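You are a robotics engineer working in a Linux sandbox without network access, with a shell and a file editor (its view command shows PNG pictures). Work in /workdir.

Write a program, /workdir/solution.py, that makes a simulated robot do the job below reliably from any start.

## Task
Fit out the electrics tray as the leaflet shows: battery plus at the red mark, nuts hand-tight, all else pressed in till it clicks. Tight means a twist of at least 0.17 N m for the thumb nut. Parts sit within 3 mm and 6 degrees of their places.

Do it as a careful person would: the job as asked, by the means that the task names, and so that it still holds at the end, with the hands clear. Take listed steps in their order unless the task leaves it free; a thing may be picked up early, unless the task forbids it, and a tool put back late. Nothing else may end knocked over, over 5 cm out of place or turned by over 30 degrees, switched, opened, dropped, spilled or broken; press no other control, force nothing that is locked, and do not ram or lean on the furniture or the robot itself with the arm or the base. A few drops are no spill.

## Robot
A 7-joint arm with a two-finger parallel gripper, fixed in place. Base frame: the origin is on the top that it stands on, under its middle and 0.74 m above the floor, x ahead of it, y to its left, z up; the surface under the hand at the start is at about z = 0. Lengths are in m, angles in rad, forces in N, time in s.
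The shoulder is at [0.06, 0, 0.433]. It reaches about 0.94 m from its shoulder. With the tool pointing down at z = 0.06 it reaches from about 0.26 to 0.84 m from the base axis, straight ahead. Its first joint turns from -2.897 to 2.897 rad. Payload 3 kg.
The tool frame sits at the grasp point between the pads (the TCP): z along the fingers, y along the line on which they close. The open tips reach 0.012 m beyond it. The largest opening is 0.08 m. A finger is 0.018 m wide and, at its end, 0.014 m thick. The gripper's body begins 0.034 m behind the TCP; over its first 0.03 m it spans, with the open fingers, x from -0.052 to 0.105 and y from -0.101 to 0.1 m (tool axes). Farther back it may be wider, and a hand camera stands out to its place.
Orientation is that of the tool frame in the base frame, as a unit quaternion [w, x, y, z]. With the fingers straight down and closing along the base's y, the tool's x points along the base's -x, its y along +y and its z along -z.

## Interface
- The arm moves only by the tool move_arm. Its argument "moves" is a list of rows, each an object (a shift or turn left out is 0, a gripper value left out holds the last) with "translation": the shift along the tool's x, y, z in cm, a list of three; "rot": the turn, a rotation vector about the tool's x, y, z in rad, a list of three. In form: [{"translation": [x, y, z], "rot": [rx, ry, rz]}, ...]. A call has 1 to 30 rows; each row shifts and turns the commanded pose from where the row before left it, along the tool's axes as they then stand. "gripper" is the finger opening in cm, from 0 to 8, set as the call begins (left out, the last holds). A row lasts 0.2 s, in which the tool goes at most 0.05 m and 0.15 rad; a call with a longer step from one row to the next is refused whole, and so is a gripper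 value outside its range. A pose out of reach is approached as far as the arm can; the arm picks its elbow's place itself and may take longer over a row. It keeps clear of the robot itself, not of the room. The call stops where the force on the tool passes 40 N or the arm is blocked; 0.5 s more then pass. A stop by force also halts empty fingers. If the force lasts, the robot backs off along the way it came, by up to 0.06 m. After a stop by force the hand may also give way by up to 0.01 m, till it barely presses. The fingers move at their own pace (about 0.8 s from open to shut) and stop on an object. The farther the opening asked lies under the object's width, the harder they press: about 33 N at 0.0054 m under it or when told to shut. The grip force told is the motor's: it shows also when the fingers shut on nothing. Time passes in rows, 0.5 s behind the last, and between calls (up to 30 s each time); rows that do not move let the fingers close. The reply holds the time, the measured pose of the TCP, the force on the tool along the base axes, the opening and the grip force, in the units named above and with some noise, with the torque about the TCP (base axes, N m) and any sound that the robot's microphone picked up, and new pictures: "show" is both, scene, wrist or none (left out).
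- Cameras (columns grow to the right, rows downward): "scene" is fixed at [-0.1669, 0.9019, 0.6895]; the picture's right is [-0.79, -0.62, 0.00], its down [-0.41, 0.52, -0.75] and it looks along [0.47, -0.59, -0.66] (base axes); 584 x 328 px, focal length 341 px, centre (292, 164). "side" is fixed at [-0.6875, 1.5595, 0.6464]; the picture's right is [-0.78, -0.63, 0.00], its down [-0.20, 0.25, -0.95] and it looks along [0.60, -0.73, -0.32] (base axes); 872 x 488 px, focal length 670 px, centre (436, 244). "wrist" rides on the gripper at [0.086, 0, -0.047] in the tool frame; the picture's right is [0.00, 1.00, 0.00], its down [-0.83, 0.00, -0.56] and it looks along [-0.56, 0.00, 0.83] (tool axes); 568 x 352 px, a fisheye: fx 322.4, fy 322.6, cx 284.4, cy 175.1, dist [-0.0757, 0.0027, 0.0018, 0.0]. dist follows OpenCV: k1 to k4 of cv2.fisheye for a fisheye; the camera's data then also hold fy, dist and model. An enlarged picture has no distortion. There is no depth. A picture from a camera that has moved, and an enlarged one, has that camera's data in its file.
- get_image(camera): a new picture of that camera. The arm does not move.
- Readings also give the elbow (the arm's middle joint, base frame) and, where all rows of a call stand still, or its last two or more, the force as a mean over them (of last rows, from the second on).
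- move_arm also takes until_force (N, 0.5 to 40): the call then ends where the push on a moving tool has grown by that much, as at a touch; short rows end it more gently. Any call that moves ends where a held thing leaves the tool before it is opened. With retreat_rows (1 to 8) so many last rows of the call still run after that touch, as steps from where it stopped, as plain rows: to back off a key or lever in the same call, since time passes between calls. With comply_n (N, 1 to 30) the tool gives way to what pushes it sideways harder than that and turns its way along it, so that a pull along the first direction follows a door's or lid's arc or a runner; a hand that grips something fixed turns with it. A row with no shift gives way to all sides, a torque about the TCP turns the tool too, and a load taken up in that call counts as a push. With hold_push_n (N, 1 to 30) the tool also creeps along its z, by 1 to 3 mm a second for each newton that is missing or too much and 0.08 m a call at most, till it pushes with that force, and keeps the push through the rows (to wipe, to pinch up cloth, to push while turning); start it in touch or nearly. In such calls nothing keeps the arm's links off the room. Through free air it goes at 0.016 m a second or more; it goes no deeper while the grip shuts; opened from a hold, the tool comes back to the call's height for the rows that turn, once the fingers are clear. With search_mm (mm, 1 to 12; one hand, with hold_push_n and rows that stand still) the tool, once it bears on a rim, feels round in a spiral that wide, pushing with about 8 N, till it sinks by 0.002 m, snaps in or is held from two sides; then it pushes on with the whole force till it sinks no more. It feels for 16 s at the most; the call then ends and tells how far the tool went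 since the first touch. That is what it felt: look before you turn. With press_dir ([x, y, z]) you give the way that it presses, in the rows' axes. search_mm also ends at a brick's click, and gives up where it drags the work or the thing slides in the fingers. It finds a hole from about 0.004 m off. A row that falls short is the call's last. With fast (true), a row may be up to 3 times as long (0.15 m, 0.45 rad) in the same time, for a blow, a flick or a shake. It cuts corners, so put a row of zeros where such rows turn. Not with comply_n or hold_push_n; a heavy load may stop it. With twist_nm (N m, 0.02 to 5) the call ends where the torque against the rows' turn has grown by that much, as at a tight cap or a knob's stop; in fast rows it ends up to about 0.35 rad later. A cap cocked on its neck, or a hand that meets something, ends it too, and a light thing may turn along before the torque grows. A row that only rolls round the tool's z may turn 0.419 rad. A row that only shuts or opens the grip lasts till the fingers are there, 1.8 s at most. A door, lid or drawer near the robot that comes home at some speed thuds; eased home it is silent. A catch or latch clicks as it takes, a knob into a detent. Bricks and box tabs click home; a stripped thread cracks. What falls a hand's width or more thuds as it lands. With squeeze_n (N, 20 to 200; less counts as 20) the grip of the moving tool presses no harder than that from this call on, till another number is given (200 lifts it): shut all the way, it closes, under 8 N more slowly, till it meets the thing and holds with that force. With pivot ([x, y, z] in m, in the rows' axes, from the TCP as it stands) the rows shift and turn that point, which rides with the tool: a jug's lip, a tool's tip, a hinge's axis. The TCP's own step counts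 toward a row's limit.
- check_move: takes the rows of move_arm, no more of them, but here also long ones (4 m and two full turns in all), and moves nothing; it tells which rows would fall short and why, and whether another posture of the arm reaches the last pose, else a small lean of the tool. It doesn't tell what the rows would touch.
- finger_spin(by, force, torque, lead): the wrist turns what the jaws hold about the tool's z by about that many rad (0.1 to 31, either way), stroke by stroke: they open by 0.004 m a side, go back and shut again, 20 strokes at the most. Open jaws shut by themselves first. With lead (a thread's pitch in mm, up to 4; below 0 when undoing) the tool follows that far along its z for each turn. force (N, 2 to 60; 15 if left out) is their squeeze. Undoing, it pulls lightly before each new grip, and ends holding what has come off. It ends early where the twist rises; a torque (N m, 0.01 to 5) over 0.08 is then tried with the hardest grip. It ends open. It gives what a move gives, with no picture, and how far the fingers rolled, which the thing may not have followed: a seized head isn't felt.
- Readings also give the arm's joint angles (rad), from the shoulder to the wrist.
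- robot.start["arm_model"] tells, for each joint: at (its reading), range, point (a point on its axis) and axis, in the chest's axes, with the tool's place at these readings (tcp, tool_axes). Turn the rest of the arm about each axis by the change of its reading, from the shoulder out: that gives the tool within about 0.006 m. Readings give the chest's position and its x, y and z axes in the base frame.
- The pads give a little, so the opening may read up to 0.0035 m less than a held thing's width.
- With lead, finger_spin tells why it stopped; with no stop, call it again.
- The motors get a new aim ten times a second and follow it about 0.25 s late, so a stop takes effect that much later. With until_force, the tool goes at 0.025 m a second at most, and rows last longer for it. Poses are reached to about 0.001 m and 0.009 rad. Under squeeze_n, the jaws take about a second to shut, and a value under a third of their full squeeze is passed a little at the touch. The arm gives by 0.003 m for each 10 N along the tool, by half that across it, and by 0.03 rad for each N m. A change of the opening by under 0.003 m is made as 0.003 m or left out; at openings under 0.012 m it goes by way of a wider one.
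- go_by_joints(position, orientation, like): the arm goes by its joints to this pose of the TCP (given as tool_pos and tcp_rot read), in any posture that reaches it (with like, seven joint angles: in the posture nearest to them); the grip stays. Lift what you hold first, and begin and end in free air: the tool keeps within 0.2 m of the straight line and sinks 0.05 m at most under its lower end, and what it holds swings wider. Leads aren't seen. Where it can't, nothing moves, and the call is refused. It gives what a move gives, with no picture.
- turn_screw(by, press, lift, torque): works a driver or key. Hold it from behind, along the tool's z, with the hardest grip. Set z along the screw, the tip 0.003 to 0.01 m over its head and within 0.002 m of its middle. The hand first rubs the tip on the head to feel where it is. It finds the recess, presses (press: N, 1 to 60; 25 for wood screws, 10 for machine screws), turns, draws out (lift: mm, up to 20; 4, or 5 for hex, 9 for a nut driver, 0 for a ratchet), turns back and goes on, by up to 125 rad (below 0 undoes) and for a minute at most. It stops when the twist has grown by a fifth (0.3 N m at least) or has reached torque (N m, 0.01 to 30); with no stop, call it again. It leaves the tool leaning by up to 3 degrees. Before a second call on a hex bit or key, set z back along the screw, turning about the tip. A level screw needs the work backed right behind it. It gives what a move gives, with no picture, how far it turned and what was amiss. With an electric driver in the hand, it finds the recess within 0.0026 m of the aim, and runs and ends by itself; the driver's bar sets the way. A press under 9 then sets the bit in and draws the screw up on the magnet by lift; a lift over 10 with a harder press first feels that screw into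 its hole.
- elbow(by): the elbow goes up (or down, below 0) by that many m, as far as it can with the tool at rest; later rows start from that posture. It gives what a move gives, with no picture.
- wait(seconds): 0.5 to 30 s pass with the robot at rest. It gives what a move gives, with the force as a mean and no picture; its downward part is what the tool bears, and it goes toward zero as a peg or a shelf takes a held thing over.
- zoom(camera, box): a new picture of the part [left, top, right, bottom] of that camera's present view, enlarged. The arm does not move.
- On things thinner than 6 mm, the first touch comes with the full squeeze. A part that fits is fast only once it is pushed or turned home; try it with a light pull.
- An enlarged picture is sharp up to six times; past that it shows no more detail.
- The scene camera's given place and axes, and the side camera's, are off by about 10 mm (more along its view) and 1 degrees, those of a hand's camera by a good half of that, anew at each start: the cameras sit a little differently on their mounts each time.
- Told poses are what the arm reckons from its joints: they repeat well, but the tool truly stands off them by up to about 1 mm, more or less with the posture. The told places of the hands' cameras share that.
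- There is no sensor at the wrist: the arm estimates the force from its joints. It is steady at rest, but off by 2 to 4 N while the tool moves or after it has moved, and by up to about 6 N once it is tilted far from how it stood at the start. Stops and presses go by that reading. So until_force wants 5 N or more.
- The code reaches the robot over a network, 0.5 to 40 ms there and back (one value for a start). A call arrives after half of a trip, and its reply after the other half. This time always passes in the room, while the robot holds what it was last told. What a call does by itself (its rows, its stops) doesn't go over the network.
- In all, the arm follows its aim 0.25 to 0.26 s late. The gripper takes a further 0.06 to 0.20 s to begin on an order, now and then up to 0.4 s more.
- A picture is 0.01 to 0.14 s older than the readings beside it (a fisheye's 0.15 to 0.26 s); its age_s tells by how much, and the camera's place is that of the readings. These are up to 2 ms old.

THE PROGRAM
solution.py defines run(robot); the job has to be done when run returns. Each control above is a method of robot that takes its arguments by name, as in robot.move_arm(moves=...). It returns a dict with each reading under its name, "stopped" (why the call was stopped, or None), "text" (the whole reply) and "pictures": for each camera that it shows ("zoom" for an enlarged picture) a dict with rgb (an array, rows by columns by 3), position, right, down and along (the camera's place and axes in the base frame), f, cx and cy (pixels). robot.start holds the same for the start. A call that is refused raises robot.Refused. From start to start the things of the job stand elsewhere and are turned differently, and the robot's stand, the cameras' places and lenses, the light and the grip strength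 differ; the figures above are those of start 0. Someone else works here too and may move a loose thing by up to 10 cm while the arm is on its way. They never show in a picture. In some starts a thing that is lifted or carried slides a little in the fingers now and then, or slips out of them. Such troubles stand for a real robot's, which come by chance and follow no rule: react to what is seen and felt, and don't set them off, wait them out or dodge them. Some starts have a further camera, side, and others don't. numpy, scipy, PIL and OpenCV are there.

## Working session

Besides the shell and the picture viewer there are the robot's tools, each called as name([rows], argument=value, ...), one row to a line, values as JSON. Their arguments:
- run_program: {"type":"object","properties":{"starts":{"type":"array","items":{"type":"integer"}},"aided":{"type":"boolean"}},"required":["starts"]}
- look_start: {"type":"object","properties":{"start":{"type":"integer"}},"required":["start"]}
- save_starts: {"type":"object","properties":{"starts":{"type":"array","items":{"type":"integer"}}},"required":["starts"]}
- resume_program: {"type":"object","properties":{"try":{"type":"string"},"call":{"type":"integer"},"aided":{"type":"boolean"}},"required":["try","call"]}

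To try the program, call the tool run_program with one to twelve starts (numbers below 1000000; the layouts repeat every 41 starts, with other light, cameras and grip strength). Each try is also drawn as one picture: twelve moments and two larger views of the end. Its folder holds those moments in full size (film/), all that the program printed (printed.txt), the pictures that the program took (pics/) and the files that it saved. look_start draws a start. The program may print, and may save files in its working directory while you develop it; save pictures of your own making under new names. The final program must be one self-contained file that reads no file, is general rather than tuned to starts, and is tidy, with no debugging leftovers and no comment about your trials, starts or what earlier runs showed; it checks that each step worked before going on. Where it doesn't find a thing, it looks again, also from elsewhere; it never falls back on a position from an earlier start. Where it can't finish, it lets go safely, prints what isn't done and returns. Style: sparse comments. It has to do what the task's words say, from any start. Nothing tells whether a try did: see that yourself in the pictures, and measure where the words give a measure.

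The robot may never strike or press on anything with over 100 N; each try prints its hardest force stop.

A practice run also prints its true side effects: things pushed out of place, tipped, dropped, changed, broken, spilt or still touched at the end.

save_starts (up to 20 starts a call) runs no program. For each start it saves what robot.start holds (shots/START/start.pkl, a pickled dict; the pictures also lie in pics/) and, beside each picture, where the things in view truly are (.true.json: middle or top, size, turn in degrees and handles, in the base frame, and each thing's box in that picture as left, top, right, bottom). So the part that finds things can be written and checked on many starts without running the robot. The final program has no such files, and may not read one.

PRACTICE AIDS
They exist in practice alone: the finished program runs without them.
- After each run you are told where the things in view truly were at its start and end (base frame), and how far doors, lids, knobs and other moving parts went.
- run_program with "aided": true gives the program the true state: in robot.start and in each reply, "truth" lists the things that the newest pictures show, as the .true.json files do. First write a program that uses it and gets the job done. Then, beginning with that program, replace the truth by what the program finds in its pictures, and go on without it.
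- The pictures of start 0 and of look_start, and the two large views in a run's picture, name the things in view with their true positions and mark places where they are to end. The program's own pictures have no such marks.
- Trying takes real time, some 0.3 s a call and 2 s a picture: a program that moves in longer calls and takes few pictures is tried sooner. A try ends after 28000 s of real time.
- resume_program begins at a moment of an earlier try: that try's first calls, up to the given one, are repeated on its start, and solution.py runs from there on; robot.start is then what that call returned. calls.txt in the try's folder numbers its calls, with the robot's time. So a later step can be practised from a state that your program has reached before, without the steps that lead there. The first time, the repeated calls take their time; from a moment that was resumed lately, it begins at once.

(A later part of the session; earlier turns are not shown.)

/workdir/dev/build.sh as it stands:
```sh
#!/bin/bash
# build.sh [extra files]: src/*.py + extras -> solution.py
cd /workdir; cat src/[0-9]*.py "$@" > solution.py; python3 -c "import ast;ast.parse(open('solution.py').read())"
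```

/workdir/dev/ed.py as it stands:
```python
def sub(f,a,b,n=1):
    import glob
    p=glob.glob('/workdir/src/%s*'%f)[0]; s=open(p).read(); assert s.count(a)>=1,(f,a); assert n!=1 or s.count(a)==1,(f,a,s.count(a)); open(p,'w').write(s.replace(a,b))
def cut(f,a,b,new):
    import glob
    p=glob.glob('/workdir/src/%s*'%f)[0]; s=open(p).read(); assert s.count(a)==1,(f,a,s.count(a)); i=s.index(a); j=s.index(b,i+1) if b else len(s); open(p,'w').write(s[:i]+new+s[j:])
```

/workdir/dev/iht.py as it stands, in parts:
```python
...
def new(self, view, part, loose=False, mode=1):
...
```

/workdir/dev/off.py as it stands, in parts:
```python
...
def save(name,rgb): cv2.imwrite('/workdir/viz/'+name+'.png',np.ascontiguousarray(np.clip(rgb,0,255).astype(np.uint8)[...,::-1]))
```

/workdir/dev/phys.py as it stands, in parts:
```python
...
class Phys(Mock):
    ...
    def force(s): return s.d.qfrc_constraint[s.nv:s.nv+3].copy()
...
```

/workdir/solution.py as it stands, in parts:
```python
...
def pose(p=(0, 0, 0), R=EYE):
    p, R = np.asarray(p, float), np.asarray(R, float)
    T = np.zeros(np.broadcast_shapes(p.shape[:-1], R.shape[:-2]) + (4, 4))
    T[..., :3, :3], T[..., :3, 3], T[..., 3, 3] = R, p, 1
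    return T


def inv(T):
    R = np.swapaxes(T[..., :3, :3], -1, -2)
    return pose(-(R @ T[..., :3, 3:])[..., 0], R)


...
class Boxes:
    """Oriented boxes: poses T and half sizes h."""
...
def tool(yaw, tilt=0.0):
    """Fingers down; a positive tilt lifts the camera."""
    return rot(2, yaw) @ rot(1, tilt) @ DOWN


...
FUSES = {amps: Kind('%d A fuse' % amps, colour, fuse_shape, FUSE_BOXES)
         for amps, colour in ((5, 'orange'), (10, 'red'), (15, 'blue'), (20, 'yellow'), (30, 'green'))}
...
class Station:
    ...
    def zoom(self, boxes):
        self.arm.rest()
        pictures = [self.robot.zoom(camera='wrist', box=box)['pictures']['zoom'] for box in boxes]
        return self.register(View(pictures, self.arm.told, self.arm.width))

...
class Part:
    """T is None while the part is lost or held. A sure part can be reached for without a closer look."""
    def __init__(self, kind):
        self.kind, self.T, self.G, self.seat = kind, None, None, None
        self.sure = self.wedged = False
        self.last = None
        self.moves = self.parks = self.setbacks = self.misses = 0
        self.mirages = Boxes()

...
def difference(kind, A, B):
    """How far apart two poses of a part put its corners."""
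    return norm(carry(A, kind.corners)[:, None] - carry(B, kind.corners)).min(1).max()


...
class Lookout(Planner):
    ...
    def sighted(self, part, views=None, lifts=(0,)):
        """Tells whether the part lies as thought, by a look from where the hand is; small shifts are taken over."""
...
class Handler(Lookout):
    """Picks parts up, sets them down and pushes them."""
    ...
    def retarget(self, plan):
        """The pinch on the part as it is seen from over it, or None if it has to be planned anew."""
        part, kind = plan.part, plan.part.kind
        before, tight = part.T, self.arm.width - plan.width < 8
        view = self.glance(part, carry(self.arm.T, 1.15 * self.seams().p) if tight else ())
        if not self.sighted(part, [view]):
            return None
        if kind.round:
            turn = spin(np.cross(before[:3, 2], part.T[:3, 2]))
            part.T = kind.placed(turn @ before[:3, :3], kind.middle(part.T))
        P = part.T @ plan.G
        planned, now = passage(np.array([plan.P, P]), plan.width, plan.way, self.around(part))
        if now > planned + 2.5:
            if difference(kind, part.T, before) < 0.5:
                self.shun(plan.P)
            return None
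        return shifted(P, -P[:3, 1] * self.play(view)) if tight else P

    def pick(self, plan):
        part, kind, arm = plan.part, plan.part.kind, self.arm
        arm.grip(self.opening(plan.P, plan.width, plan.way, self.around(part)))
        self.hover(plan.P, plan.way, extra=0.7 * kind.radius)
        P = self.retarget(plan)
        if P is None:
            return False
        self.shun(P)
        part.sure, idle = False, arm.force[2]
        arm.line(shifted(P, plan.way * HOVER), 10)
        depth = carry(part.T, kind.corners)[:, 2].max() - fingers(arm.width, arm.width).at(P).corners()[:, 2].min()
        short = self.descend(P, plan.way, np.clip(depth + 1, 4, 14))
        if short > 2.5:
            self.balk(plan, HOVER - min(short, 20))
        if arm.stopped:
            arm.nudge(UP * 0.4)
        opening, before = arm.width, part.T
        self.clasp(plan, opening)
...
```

run_program(starts=[303,304,305,306,307,308,309,310,311,312])

```text
start 303: the program ran to its end; ended at 2071 s after 1266 calls; force stops 1, the hardest at 40 N; side effects: none; picture: runs/067_start303/film.png
truly, at the start (base frame, m): scooter battery middle [0.395, 0.445, 0.056], turned -90.0 degrees; hold-down bar middle [0.325, 0.445, 0.022], turned -90.0 degrees; five amp fuse middle [0.275, -0.093, 0.018], turned -90.0 degrees; ten amp fuse middle [0.297, -0.051, 0.012], turned 136.0 degrees; fifteen amp fuse middle [0.327, -0.108, 0.012], turned 40.0 degrees; ten amp fuse middle [0.28, -0.211, 0.003], turned -76.0 degrees; twenty amp fuse middle [0.275, -0.031, 0.018], turned -90.0 degrees; thirty amp fuse middle [0.337, -0.078, 0.012], turned -103.0 degrees; thumb nut middle [0.239, 0.488, 0.017], turned 90.0 degrees; thumb nut middle [0.27,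 0.405, 0.017], turned -90.0 degrees; terminal cap middle [0.202, 0.521, 0.017], turned 11.0 degrees; terminal cap middle [0.393, 0.555, 0.008], turned -2.0 degrees; square relay middle [0.441, -0.026, 0.03], turned -180.0 degrees; square relay middle [0.402, -0.186, 0.019], turned -43.0 degrees; ignition unit middle [0.483, 0.023, 0.012], turned -19.0 degrees; finned regulator middle [0.4, -0.12, 0.028], turned -90.0 degrees
truly, at the end (base frame, m): scooter battery middle [0.343, 0.225, 0.072], turned -90.0 degrees; hold-down bar middle [0.352, 0.226, 0.116], turned -90.0 degrees; five amp fuse middle [0.237, 0.288, 0.034], turned 90.0 degrees; ten amp fuse middle [0.237, 0.228, 0.034], turned 90.0 degrees; fifteen amp fuse middle [0.237, 0.248, 0.034], turned 90.0 degrees; ten amp fuse middle [0.237, 0.268, 0.035], turned 90.0 degrees; twenty amp fuse middle [0.237, 0.208, 0.034], turned -90.0 degrees; thirty amp fuse middle [0.237, 0.188, 0.034], turned -89.0 degrees; thumb nut middle [0.352, 0.155, 0.121], turned 83.0 degrees; thumb nut middle [0.352, 0.295, 0.121], turned -166.0 degrees; terminal cap middle [0.333, 0.265, 0.119], turned 22.0 degrees; terminal cap middle [0.333, 0.185, 0.119], turned -12.0 degrees; square relay middle [0.289, 0.28, 0.044], turned 89.0 degrees; square relay middle [0.289, 0.215, 0.044], turned 90.0 degrees; ignition unit middle [0.343, 0.085, 0.052], turned 89.0 degrees; finned regulator middle [0.245, 0.085, 0.044], turned -90.0 degrees
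The tray is fitted out.

start 304: the program ran to its end; ended at 1886 s after 1210 calls; force stops 0; side effects: none; picture: runs/067_start304/film.png
truly, at the start (base frame, m): scooter battery middle [0.645, -0.345, 0.056], turned 180.0 degrees; hold-down bar middle [0.645, -0.275, 0.022], turned 180.0 degrees; five amp fuse middle [0.098, -0.434, 0.003], turned 175.0 degrees; ten amp fuse middle [0.025, -0.238, 0.012], turned 174.0 degrees; fifteen amp fuse middle [0.01, -0.333, 0.003], turned -43.0 degrees; ten amp fuse middle [0.139, -0.347, 0.012], turned 158.0 degrees; twenty amp fuse middle [0.169, -0.225, 0.018], turned 180.0 degrees; thirty amp fuse middle [0.076, -0.225, 0.018], turned 180.0 degrees; thumb nut middle [0.733, -0.179, 0.017], turned 7.0 degrees; thumb nut middle [0.621, -0.187, 0.017], turned 88.0 degrees; terminal cap middle [0.794, -0.181, 0.008], turned 12.0 degrees; terminal cap middle [0.563, -0.143, 0.017], turned -94.0 degrees; square relay middle [0.191, -0.417, 0.012], turned -107.0 degrees; square relay middle [0.125, -0.285, 0.028], turned 180.0 degrees; ignition unit middle [0.393, -0.433, 0.012], turned -131.0 degrees; finned regulator middle [0.08, -0.35, 0.028], turned 180.0 degrees
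truly, at the end (base frame, m): scooter battery middle [0.426, -0.294, 0.072], turned 180.0 degrees; hold-down bar middle [0.424, -0.303, 0.116], turned 0.0 degrees; five amp fuse middle [0.488, -0.188, 0.034], turned 3.0 degrees; ten amp fuse middle [0.468, -0.188, 0.034], turned 1.0 degrees; fifteen amp fuse middle [0.448, -0.188, 0.034], turned 1.0 degrees; ten amp fuse middle [0.428, -0.188, 0.034], turned 0.0 degrees; twenty amp fuse middle [0.408, -0.188, 0.034], turned 180.0 degrees; thirty amp fuse middle [0.388, -0.188, 0.034], turned -1.0 degrees; thumb nut middle [0.355, -0.302, 0.121], turned -99.0 degrees; thumb nut middle [0.495, -0.303, 0.121], turned -86.0 degrees; terminal cap middle [0.466, -0.285, 0.119], turned 144.0 degrees; terminal cap middle [0.386, -0.285, 0.119], turned -69.0 degrees; square relay middle [0.48, -0.239, 0.044], turned 0.0 degrees; square relay middle [0.415, -0.24, 0.044], turned 0.0 degrees; ignition unit middle [0.285, -0.293, 0.052], turned 0.0 degrees; finned regulator middle [0.285, -0.195, 0.044], turned 180.0 degrees
The tray is fitted out.

start 305: the program ran to its end; ended at 2591 s after 1731 calls; force stops 1, the hardest at 40 N; side effects: none; picture: runs/067_start305/film.png
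truly, at the start (base frame, m): scooter battery middle [0.395, 0.545, 0.056], turned -90.0 degrees; hold-down bar middle [0.325, 0.545, 0.022], turned -90.0 degrees; five amp fuse middle [0.294, 0.087, 0.012], turned -169.0 degrees; ten amp fuse middle [0.283, -0.09, 0.006], turned -141.0 degrees; fifteen amp fuse middle [0.403, -0.063, 0.012], turned 31.0 degrees; ten amp fuse middle [0.364, -0.025, 0.012], turned 23.0 degrees; twenty amp fuse middle [0.306, -0.021, 0.012], turned 11.0 degrees; thirty amp fuse middle [0.313, -0.088, 0.007], turned -75.0 degrees; thumb nut middle [0.238, 0.564, 0.017], turned -90.0 degrees; thumb nut middle [0.286, 0.499, 0.017], turned 65.0 degrees; terminal cap middle [0.271, 0.637, 0.017], turned -12.0 degrees; terminal cap middle [0.212, 0.471, 0.017], turned -122.0 degrees; square relay middle [0.467, 0.234, 0.012], turned -16.0 degrees; square relay middle [0.335, 0.025, 0.028], turned -90.0 degrees; ignition unit middle [0.483, 0.064, 0.012], turned -27.0 degrees; finned regulator middle [0.387, 0.023, 0.028], turned -74.0 degrees
truly, at the end (base frame, m): scooter battery middle [0.345, 0.326, 0.072], turned -90.0 degrees; hold-down bar middle [0.354, 0.325, 0.116], turned 90.0 degrees; five amp fuse middle [0.239, 0.388, 0.034], turned -89.0 degrees; ten amp fuse middle [0.239, 0.368, 0.034], turned 90.0 degrees; fifteen amp fuse middle [0.239, 0.348, 0.034], turned 92.0 degrees; ten amp fuse middle [0.239, 0.328, 0.034], turned 90.0 degrees; twenty amp fuse middle [0.239, 0.308, 0.034], turned 90.0 degrees; thirty amp fuse middle [0.239, 0.288, 0.035], turned -91.0 degrees; thumb nut middle [0.354, 0.255, 0.121], turned -156.0 degrees; thumb nut middle [0.354, 0.395, 0.121], turned 66.0 degrees; terminal cap middle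 [0.336, 0.366, 0.119], turned -132.0 degrees; terminal cap middle [0.336, 0.286, 0.119], turned 65.0 degrees; square relay middle [0.29, 0.38, 0.044], turned 90.0 degrees; square relay middle [0.291, 0.315, 0.044], turned 90.0 degrees; ignition unit middle [0.345, 0.185, 0.052], turned 90.0 degrees; finned regulator middle [0.247, 0.185, 0.044], turned -90.0 degrees
Setback: the fingers missed the 10 A fuse
Setback: the fingers met something beside the 5 A fuse
Setback: the arm found no way to a place
Setback: the arm found no way to a place
Setback: the fuse cover slipped from the fingers
The tray is fitted out.

start 306: the program ran to its end; ended at 1614 s after 943 calls; force stops 0; side effects: none; picture: runs/067_start306/film.png
truly, at the start (base frame, m): scooter battery middle [0.665, 0.106, 0.056], turned -135.0 degrees; hold-down bar middle [0.615, 0.155, 0.022], turned -135.0 degrees; five amp fuse middle [0.22, 0.015, 0.003], turned 121.0 degrees; ten amp fuse middle [0.265, -0.124, 0.018], turned -135.0 degrees; fifteen amp fuse middle [0.156, -0.233, 0.018], turned -135.0 degrees; ten amp fuse middle [0.347, -0.338, 0.003], turned 104.0 degrees; twenty amp fuse middle [0.243, -0.146, 0.018], turned -135.0 degrees; thumb nut middle [0.608, 0.226, 0.017], turned -135.0 degrees; thumb nut middle [0.535, 0.129, 0.017], turned 149.0 degrees; terminal cap middle [0.614, 0.354, 0.008], turned -23.0 degrees; terminal cap middle [0.704, 0.184, 0.017], turned 15.0 degrees; square relay middle [0.3, -0.173, 0.028], turned -135.0 degrees; square relay middle [0.276, -0.381, 0.012], turned -60.0 degrees; ignition unit middle [0.336, -0.23, 0.036], turned -135.0 degrees; finned regulator middle [0.269, -0.297, 0.028], turned -135.0 degrees;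 round flasher middle [0.209, -0.265, 0.03], turned -135.0 degrees
truly, at the end (base frame, m): scooter battery middle [0.473, -0.013, 0.072], turned -135.0 degrees; hold-down bar middle [0.478, -0.02, 0.116], turned -135.0 degrees; five amp fuse middle [0.442, 0.106, 0.034], turned 45.0 degrees; ten amp fuse middle [0.4, 0.064, 0.034], turned -135.0 degrees; fifteen amp fuse middle [0.414, 0.078, 0.034], turned 45.0 degrees; ten amp fuse middle [0.428, 0.092, 0.034], turned 46.0 degrees; twenty amp fuse middle [0.385, 0.05, 0.034], turned -135.0 degrees; thirty amp fuse middle [0.371, 0.036, 0.034], turned -134.0 degrees; thumb nut middle [0.429, -0.069, 0.121], turned 174.0 degrees; thumb nut middle [0.528, 0.03, 0.121], turned 105.0 degrees; terminal cap middle [0.494, 0.022, 0.12], turned -21.0 degrees; terminal cap middle [0.438, -0.035, 0.119], turned 151.0 degrees; square relay middle [0.473, 0.064, 0.044], turned 46.0 degrees; square relay middle [0.427, 0.018, 0.044], turned -135.0 degrees; ignition unit middle [0.373, -0.112, 0.052], turned -134.0 degrees; finned regulator middle [0.304, -0.043, 0.044], turned -135.0 degrees
The tray is fitted out.

start 307: the program ran to its end; ended at 2197 s after 1364 calls; force stops 1, the hardest at 40 N; side effects: none; picture: runs/067_start307/film.png
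truly, at the start (base frame, m): scooter battery middle [0.389, 0.584, 0.056], turned -79.0 degrees; hold-down bar middle [0.325, 0.545, 0.022], turned -90.0 degrees; five amp fuse middle [0.293, 0.02, 0.012], turned -131.0 degrees; ten amp fuse middle [0.306, 0.069, 0.012], turned 69.0 degrees; fifteen amp fuse middle [0.357, -0.003, 0.012], turned 131.0 degrees; ten amp fuse middle [0.414, -0.072, 0.012], turned 102.0 degrees; twenty amp fuse middle [0.304, 0.107, 0.012], turned -157.0 degrees; thirty amp fuse middle [0.275, -0.024, 0.018], turned -90.0 degrees; thumb nut middle [0.228, 0.634, 0.017], turned 86.0 degrees; thumb nut middle [0.252, 0.46, 0.017], turned -22.0 degrees; terminal cap middle [0.092, 0.598, 0.008], turned 1.0 degrees; terminal cap middle [0.272, 0.523, 0.017], turned 61.0 degrees; square relay middle [0.469, 0.201, 0.012], turned 41.0 degrees; square relay middle [0.364, -0.096, 0.016], turned 134.0 degrees; ignition unit middle [0.476, 0.27, 0.012], turned 95.0 degrees; finned regulator middle [0.374, 0.056, 0.028], turned -65.0 degrees
truly, at the end (base frame, m): scooter battery middle [0.343, 0.324, 0.072], turned -90.0 degrees; hold-down bar middle [0.353, 0.325, 0.116], turned -90.0 degrees; five amp fuse middle [0.238, 0.388, 0.034], turned -90.0 degrees; ten amp fuse middle [0.238, 0.368, 0.034], turned 90.0 degrees; fifteen amp fuse middle [0.237, 0.348, 0.034], turned 91.0 degrees; ten amp fuse middle [0.237, 0.328, 0.034], turned 89.0 degrees; twenty amp fuse middle [0.237, 0.308, 0.034], turned 90.0 degrees; thirty amp fuse middle [0.237, 0.288, 0.034], turned 90.0 degrees; thumb nut middle [0.352, 0.255, 0.121], turned -116.0 degrees; thumb nut middle [0.353, 0.395, 0.121], turned -116.0 degrees; terminal cap middle [0.334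, 0.364, 0.119], turned -12.0 degrees; terminal cap middle [0.333, 0.284, 0.119], turned 121.0 degrees; square relay middle [0.289, 0.38, 0.044], turned 90.0 degrees; square relay middle [0.289, 0.315, 0.044], turned -90.0 degrees; ignition unit middle [0.343, 0.185, 0.052], turned 91.0 degrees; finned regulator middle [0.245, 0.185, 0.044], turned -90.0 degrees
Setback: the fingers met something beside the 10 A fuse
Setback: the fingers missed the 10 A fuse
Setback: the fingers met something beside the 10 A fuse
Setback: the fingers met something beside the 10 A fuse
The tray is fitted out.

start 308: the program ran to its end; ended at 1998 s after 1263 calls; force stops 0; side effects: none; picture: runs/067_start308/film.png
truly, at the start (base frame, m): scooter battery middle [0.395, 0.445, 0.056], turned -90.0 degrees; hold-down bar middle [0.325, 0.445, 0.022], turned -90.0 degrees; five amp fuse middle [0.37, -0.093, 0.012], turned 43.0 degrees; ten amp fuse middle [0.275, 0.0, 0.018], turned -90.0 degrees; fifteen amp fuse middle [0.275, -0.155, 0.018], turned -90.0 degrees; ten amp fuse middle [0.383, -0.054, 0.012], turned 13.0 degrees; twenty amp fuse middle [0.306, -0.184, 0.01], turned -90.0 degrees; thirty amp fuse middle [0.419, -0.065, 0.012], turned 135.0 degrees; thumb nut middle [0.252, 0.471, 0.017], turned 57.0 degrees; thumb nut middle [0.27, 0.405, 0.017], turned -90.0 degrees; terminal cap middle [0.098, 0.465, 0.008], turned 9.0 degrees; terminal cap middle [0.294, 0.513, 0.017], turned -111.0 degrees; square relay middle [0.467, 0.032, 0.012], turned -96.0 degrees; square relay middle [0.292, -0.081, 0.028], turned 147.0 degrees; ignition unit middle [0.466, 0.278, 0.027], turned -77.0 degrees; finned regulator middle [0.406, -0.219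, 0.021], turned -98.0 degrees
truly, at the end (base frame, m): scooter battery middle [0.343, 0.225, 0.072], turned -90.0 degrees; hold-down bar middle [0.352, 0.225, 0.116], turned -91.0 degrees; five amp fuse middle [0.237, 0.288, 0.034], turned -89.0 degrees; ten amp fuse middle [0.237, 0.228, 0.034], turned 90.0 degrees; fifteen amp fuse middle [0.237, 0.248, 0.034], turned 89.0 degrees; ten amp fuse middle [0.237, 0.268, 0.034], turned 91.0 degrees; twenty amp fuse middle [0.237, 0.208, 0.034], turned 90.0 degrees; thirty amp fuse middle [0.237, 0.188, 0.034], turned 89.0 degrees; thumb nut middle [0.352, 0.155, 0.121], turned -85.0 degrees; thumb nut middle [0.352, 0.295, 0.121], turned 70.0 degrees; terminal cap middle [0.334, 0.265, 0.119], turned -173.0 degrees; terminal cap middle [0.333, 0.185, 0.119], turned 143.0 degrees; square relay middle [0.289, 0.28, 0.044], turned -90.0 degrees; square relay middle [0.289, 0.215, 0.044], turned -90.0 degrees; ignition unit middle [0.343, 0.085, 0.052], turned -90.0 degrees; finned regulator middle [0.245, 0.085, 0.044], turned -90.0 degrees
Setback: the arm was stopped on its way
Setback: the 30 A fuse slipped from the fingers
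Setback: the fingers missed the 20 A fuse
The tray is fitted out.

start 309: the program ran to its end; ended at 1823 s after 1113 calls; force stops 1, the hardest at 40 N; side effects: none; picture: runs/067_start309/film.png
truly, at the start (base frame, m): scooter battery middle [0.735, 0.177, 0.056], turned -135.0 degrees; hold-down bar middle [0.685, 0.206, 0.022], turned -137.0 degrees; five amp fuse middle [0.277, -0.143, 0.012], turned 2.0 degrees; ten amp fuse middle [0.337, -0.025, 0.012], turned 134.0 degrees; fifteen amp fuse middle [0.302, -0.168, 0.012], turned 43.0 degrees; ten amp fuse middle [0.251, -0.221, 0.012], turned -147.0 degrees; twenty amp fuse middle [0.294, -0.271, 0.007], turned -136.0 degrees; thirty amp fuse middle [0.283, -0.245, 0.012], turned -98.0 degrees; thumb nut middle [0.656, 0.297, 0.017], turned 83.0 degrees; thumb nut middle [0.56, 0.246, 0.017], turned 133.0 degrees; terminal cap middle [0.757, 0.367, 0.008], turned 6.0 degrees; terminal cap middle [0.815, 0.273, 0.008], turned -110.0 degrees; square relay middle [0.507, -0.152, 0.012], turned 92.0 degrees; square relay middle [0.403, -0.187, 0.028], turned 177.0 degrees; ignition unit middle [0.584, -0.087, 0.012], turned 87.0 degrees; finned regulator middle [0.339, -0.226, 0.028], turned -135.0 degrees
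truly, at the end (base frame, m): scooter battery middle [0.736, 0.177, 0.056], turned -135.0 degrees; hold-down bar middle [0.685, 0.206, 0.022], turned -137.0 degrees; five amp fuse middle [0.513, 0.177, 0.034], turned 45.0 degrees; ten amp fuse middle [0.47, 0.135, 0.034], turned 46.0 degrees; fifteen amp fuse middle [0.485, 0.149, 0.034], turned 45.0 degrees; ten amp fuse middle [0.499, 0.163, 0.034], turned 45.0 degrees; twenty amp fuse middle [0.336, -0.053, 0.018], turned -135.0 degrees; thirty amp fuse middle [0.442, 0.107, 0.034], turned -135.0 degrees; thumb nut middle [0.656, 0.297, 0.017], turned 83.0 degrees; thumb nut middle [0.56, 0.246, 0.017], turned 133.0 degrees; terminal cap middle [0.757, 0.367, 0.008], turned 6.0 degrees; terminal cap middle [0.815, 0.273, 0.008], turned -110.0 degrees; square relay middle [0.507, -0.152, 0.012], turned 92.0 degrees; square relay middle [0.403, -0.187, 0.028], turned 177.0 degrees; ignition unit middle [0.584, -0.087, 0.012], turned 87.0 degrees; finned regulator middle [0.339, -0.226, 0.028], turned -135.0 degrees
Setback: the fingers met something beside the 15 A fuse
Stopped: a step could not be finished
Not done: 20 A fuse, fuse cover, relay, relay, flasher, regulator, ignition unit, battery, bar, thumb nut, thumb nut, red cap, black cap, the nuts are not tight

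start 310: the program ran to its end; ended at 1995 s after 1219 calls; force stops 0; side effects: none; picture: runs/067_start310/film.png
truly, at the start (base frame, m): scooter battery middle [0.395, 0.645, 0.056], turned -90.0 degrees; hold-down bar middle [0.325, 0.645, 0.022], turned -90.0 degrees; five amp fuse middle [0.275, 0.107, 0.018], turned -90.0 degrees; ten amp fuse middle [0.277, 0.022, 0.012], turned -78.0 degrees; fifteen amp fuse middle [0.372, 0.018, 0.012], turned -88.0 degrees; ten amp fuse middle [0.459, 0.071, 0.003], turned -166.0 degrees; twenty amp fuse middle [0.303, 0.206, 0.012], turned 149.0 degrees; thirty amp fuse middle [0.324, 0.027, 0.012], turned -36.0 degrees; thumb nut middle [0.27, 0.69, 0.017], turned -90.0 degrees; thumb nut middle [0.288, 0.608, 0.017], turned 158.0 degrees; terminal cap middle [0.144, 0.704, 0.008], turned -51.0 degrees; terminal cap middle [0.161, 0.6, 0.008], turned 89.0 degrees; square relay middle [0.467, 0.218, 0.012], turned 18.0 degrees; square relay middle [0.373, 0.14, 0.021], turned -8.0 degrees; ignition unit middle [0.477, 0.342, 0.012], turned -1.0 degrees; finned regulator middle [0.4, 0.08, 0.028], turned -90.0 degrees
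truly, at the end (base frame, m): scooter battery middle [0.344, 0.426, 0.072], turned -90.0 degrees; hold-down bar middle [0.352, 0.424, 0.116], turned -90.0 degrees; five amp fuse middle [0.238, 0.488, 0.034], turned -90.0 degrees; ten amp fuse middle [0.238, 0.428, 0.034], turned 91.0 degrees; fifteen amp fuse middle [0.238, 0.448, 0.034], turned -90.0 degrees; ten amp fuse middle [0.238, 0.468, 0.034], turned 91.0 degrees; twenty amp fuse middle [0.237, 0.408, 0.034], turned -90.0 degrees; thirty amp fuse middle [0.237, 0.388, 0.034], turned 91.0 degrees; thumb nut middle [0.352, 0.355, 0.121], turned 170.0 degrees; thumb nut middle [0.353, 0.495, 0.121], turned -4.0 degrees; terminal cap middle [0.335, 0.466, 0.119], turned -100.0 degrees; terminal cap middle [0.334, 0.386, 0.119], turned 175.0 degrees; square relay middle [0.289, 0.48, 0.044], turned -90.0 degrees; square relay middle [0.29, 0.415, 0.044], turned -90.0 degrees; ignition unit middle [0.343, 0.285, 0.052], turned 91.0 degrees; finned regulator middle [0.245, 0.285, 0.044], turned -90.0 degrees
The tray is fitted out.

start 311: the program ran to its end; ended at 1931 s after 1237 calls; force stops 0; side effects: none; picture: runs/067_start311/film.png
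truly, at the start (base frame, m): scooter battery middle [0.395, 0.645, 0.056], turned -90.0 degrees; hold-down bar middle [0.325, 0.645, 0.022], turned -90.0 degrees; five amp fuse middle [0.275, 0.107, 0.018], turned -90.0 degrees; ten amp fuse middle [0.302, 0.193, 0.012], turned 68.0 degrees; fifteen amp fuse middle [0.372, 0.123, 0.012], turned -158.0 degrees; ten amp fuse middle [0.275, 0.138, 0.018], turned -90.0 degrees; twenty amp fuse middle [0.256, 0.185, 0.012], turned -125.0 degrees; thirty amp fuse middle [0.302, 0.009, 0.006], turned -91.0 degrees; thumb nut middle [0.279, 0.669, 0.017], turned -118.0 degrees; thumb nut middle [0.283, 0.569, 0.017], turned 70.0 degrees; terminal cap middle [0.147, 0.774, 0.008], turned -61.0 degrees; terminal cap middle [0.181, 0.565, 0.017], turned 44.0 degrees; square relay middle [0.475, 0.212, 0.012], turned 171.0 degrees; square relay middle [0.335, 0.125, 0.028], turned -90.0 degrees; ignition unit middle [0.4, 0.175, 0.036], turned -90.0 degrees; finned regulator middle [0.4, 0.08, 0.028], turned -90.0 degrees
truly, at the end (base frame, m): scooter battery middle [0.344, 0.426, 0.072], turned -90.0 degrees; hold-down bar middle [0.352, 0.424, 0.116], turned 89.0 degrees; five amp fuse middle [0.237, 0.488, 0.034], turned -90.0 degrees; ten amp fuse middle [0.237, 0.428, 0.034], turned 91.0 degrees; fifteen amp fuse middle [0.237, 0.448, 0.034], turned 91.0 degrees; ten amp fuse middle [0.237, 0.468, 0.034], turned 89.0 degrees; twenty amp fuse middle [0.237, 0.408, 0.034], turned -92.0 degrees; thirty amp fuse middle [0.237, 0.388, 0.034], turned -90.0 degrees; thumb nut middle [0.352, 0.355, 0.121], turned -164.0 degrees; thumb nut middle [0.352, 0.495, 0.121], turned -42.0 degrees; terminal cap middle [0.334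, 0.466, 0.119], turned -150.0 degrees; terminal cap middle [0.334, 0.386, 0.119], turned 138.0 degrees; square relay middle [0.289, 0.48, 0.044], turned 91.0 degrees; square relay middle [0.289, 0.415, 0.044], turned -90.0 degrees; ignition unit middle [0.343, 0.285, 0.052], turned -89.0 degrees; finned regulator middle [0.245, 0.285, 0.044], turned -90.0 degrees
Setback: the fingers missed the 30 A fuse
Setback: the fingers met something beside the fuse cover
The tray is fitted out.

start 312: the program ran to its end; ended at 1735 s after 1071 calls; force stops 1, the hardest at 40 N; side effects: none; picture: runs/067_start312/film.png
truly, at the start (base frame, m): scooter battery middle [0.395, 0.445, 0.056], turned -90.0 degrees; hold-down bar middle [0.325, 0.445, 0.022], turned -90.0 degrees; ten amp fuse middle [0.347, -0.181, 0.012], turned -90.0 degrees; fifteen amp fuse middle [0.275, -0.155, 0.018], turned -90.0 degrees; ten amp fuse middle [0.275, -0.062, 0.018], turned -90.0 degrees; twenty amp fuse middle [0.275, -0.031, 0.018], turned -90.0 degrees; thirty amp fuse middle [0.302, -0.179, 0.012], turned -77.0 degrees; thumb nut middle [0.27, 0.49, 0.017], turned -90.0 degrees; thumb nut middle [0.289, 0.38, 0.017], turned -106.0 degrees; terminal cap middle [0.151, 0.58, 0.008], turned -4.0 degrees; terminal cap middle [0.231, 0.371, 0.017], turned 115.0 degrees; square relay middle [0.471, 0.097, 0.012], turned -152.0 degrees; square relay middle [0.335, -0.075, 0.028], turned -90.0 degrees; ignition unit middle [0.4, -0.025, 0.036], turned -90.0 degrees; finned regulator middle [0.4, -0.12, 0.028], turned -90.0 degrees; round flasher middle [0.335, -0.14, 0.03], turned -90.0 degrees
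truly, at the end (base frame, m): scooter battery middle [0.344, 0.225, 0.072], turned -90.0 degrees; hold-down bar middle [0.352, 0.224, 0.116], turned -90.0 degrees; ten amp fuse middle [0.237, 0.268, 0.034], turned 90.0 degrees; fifteen amp fuse middle [0.237, 0.248, 0.034], turned 90.0 degrees; ten amp fuse middle [0.237, 0.228, 0.034], turned 91.0 degrees; twenty amp fuse middle [0.237, 0.208, 0.034], turned -91.0 degrees; thirty amp fuse middle [0.237, 0.188, 0.035], turned 89.0 degrees; thumb nut middle [0.352, 0.155, 0.121], turned 55.0 degrees; thumb nut middle [0.352, 0.295, 0.121], turned -161.0 degrees; terminal cap middle [0.334, 0.265, 0.119], turned 102.0 degrees; terminal cap middle [0.334, 0.185, 0.119], turned -33.0 degrees; square relay middle [0.289, 0.28, 0.044], turned 91.0 degrees; square relay middle [0.289, 0.215, 0.044], turned 90.0 degrees; ignition unit middle [0.343, 0.085, 0.052], turned 90.0 degrees; finned regulator middle [0.245, 0.085, 0.044], turned -90.0 degrees; round flasher middle [0.289, 0.15, 0.046], turned -54.0 degrees
The tray is fitted out.
```

```bash
cd /workdir; cp solution.py dev/final_067.py; rm -rf dev/src_v2k; cp -r src dev/src_v2k; python3 - <<'EOF'
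from PIL import Image, ImageDraw
import glob
im=Image.new('RGB',(400*5,400*2))
for i,s in enumerate(range(303,313)):
    f=sorted(glob.glob('runs/067_start%d/pics/*zoom.png'%s),key=lambda p:int(p.split('/')[-1].split('_')[0]))
    best=f[-4:]
    t=Image.new('RGB',(400,400))
    for j,g in enumerate(best):
        x=Image.open(g).convert('RGB'); x.thumbnail((200,200)); t.paste(x,(200*(j%2),200*(j//2)))
    ImageDraw.Draw(t).text((4,4),'%d'%s,fill='yellow'); im.paste(t,(400*(i%5),400*(i//5)))
im.save('/tmp/w0.png')
f=sorted(glob.glob('runs/067_start309/pics/*zoom.png'),key=lambda p:int(p.split('/')[-1].split('_')[0]))
print(len(f))
im=Image.new('RGB',(160*13,160*((len(f)+12)//13)))
for i,g in enumerate(f):
    x=Image.open(g).convert('RGB'); x.thumbnail((160,160)); ImageDraw.Draw(x).text((2,2),g.split('/')[-1].split('_')[0],fill='yellow'); im.paste(x,(160*(i%13),160*(i//13)))
im.save('/tmp/w.png'); print(im.size)
EOF
ls runs/067_start309; tail -3 runs/067_start309/calls.txt
```

```text
248
(2080, 3200)
calls.txt
film
film.png
pics
printed.txt
solution.py
1110 1819.8 s wait
1111 1819.9 s zoom
1112 1822.6 s go_by_joints
```

View /tmp/w0.png

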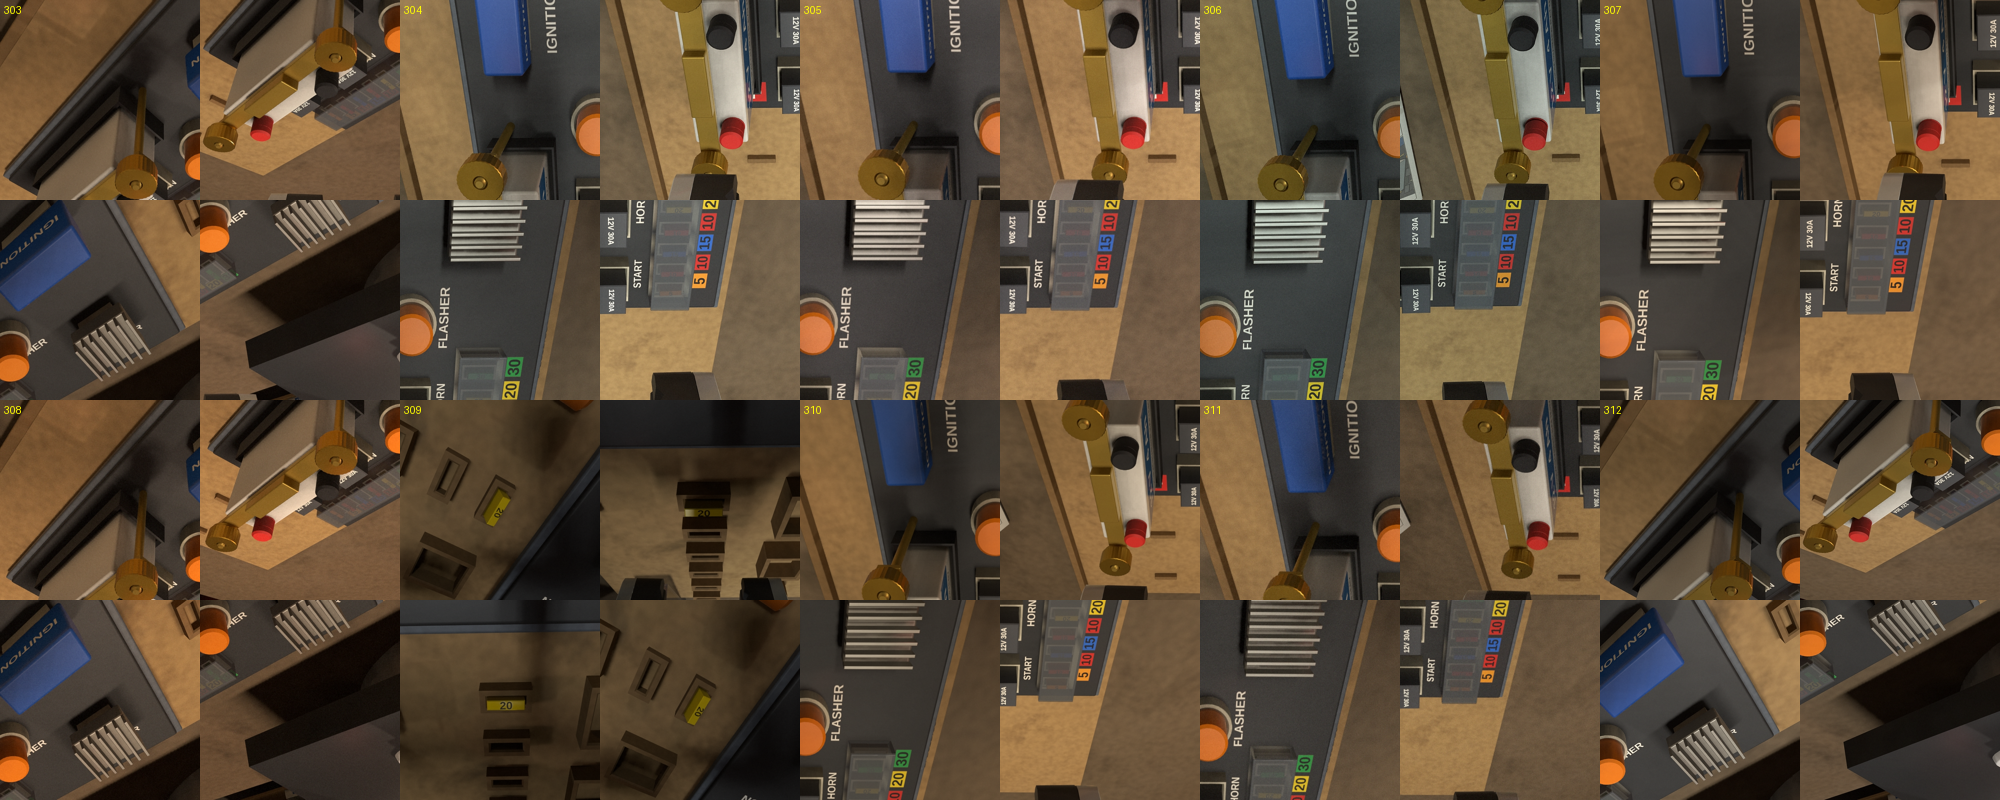

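View /tmp/w.png

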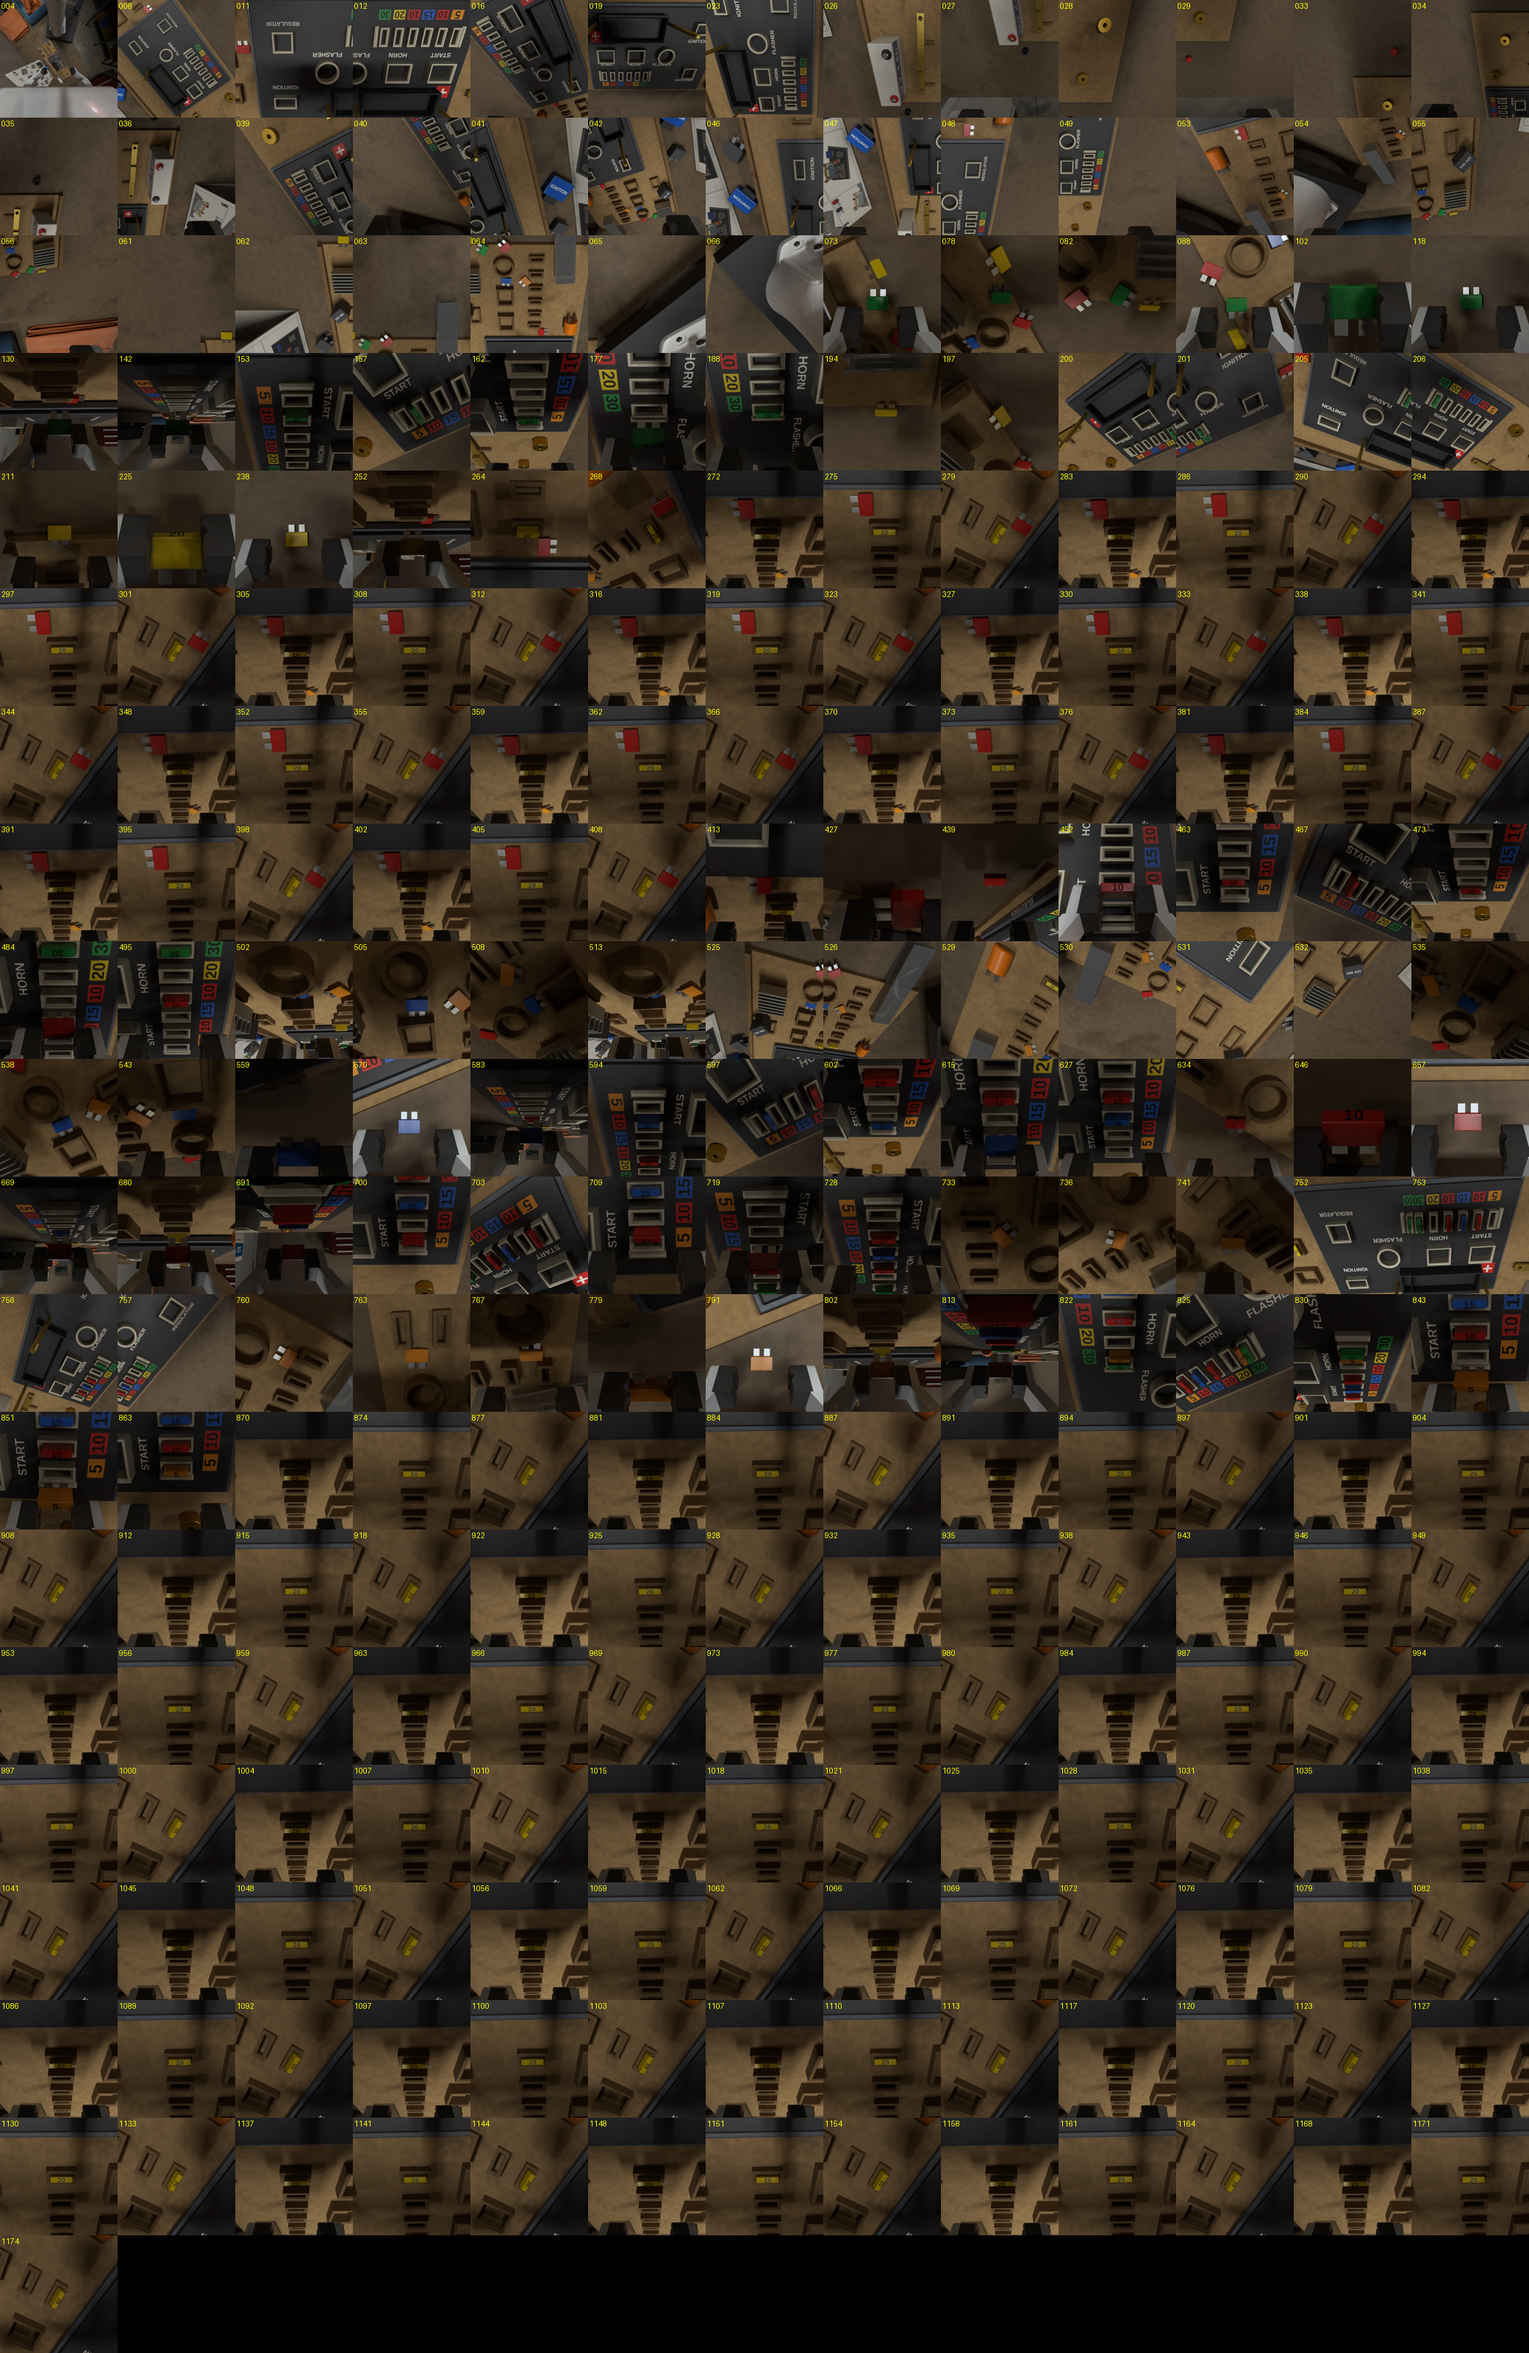

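```bash
cd /workdir/dev; cat > e.py <<'EOF'
from ed import *
sub('62',"self.moves = self.parks = self.setbacks = self.misses = 0","self.moves = self.parks = self.setbacks = self.misses = self.glances = 0")
sub('80',"""        if not self.sighted(part, [view]):
            return None
""","""        part.glances += 1
        if not (self.sighted(part, [view]) or (part.glances > 2 and part is self.inspected)):
            return None
""")
sub('80',"            if difference(kind, part.T, before) < 0.5:\n","            if difference(kind, part.T, before) < 0.5 or part.glances > 2:\n")
sub('80',"        part.sure, idle = False, arm.force[2]\n","        part.sure, part.glances, idle = False, 0, arm.force[2]\n")
EOF
python3 e.py; ./build.sh; cd ..; diff dev/final_067.py solution.py; python3 - <<'EOF'
import importlib.util, types, numpy as np
sp=importlib.util.spec_from_file_location('s','/workdir/solution.py'); m=importlib.util.module_from_spec(sp); sp.loader.exec_module(m)
part=m.Part(m.FUSES[20]); part.T=m.pose((180,-10,9)); P=m.pose((180,-10,35),m.tool(0))
plan=types.SimpleNamespace(part=part,width=19,P=P,G=m.inv(part.T)@P,way=m.UP)
F=types.SimpleNamespace(arm=types.SimpleNamespace(width=31,T=P),glance=lambda *a:None,sighted=lambda *a:False,inspected=part,around=lambda p:m.Boxes()+m.GROUND,shun=lambda P:None)
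print([None if (r:=m.Handler.retarget(F,plan)) is None else r[:3,3] for _ in range(3)])
EOF
```

```text
1842c1842
<         self.moves = self.parks = self.setbacks = self.misses = 0
---
>         self.moves = self.parks = self.setbacks = self.misses = self.glances = 0
2616c2616,2617
<         if not self.sighted(part, [view]):
---
>         part.glances += 1
>         if not (self.sighted(part, [view]) or (part.glances > 2 and part is self.inspected)):
2624c2625
<             if difference(kind, part.T, before) < 0.5:
---
>             if difference(kind, part.T, before) < 0.5 or part.glances > 2:
2637c2638
<         part.sure, idle = False, arm.force[2]
---
>         part.sure, part.glances, idle = False, 0, arm.force[2]
[None, None, array([180., -10.,  35.])]
```

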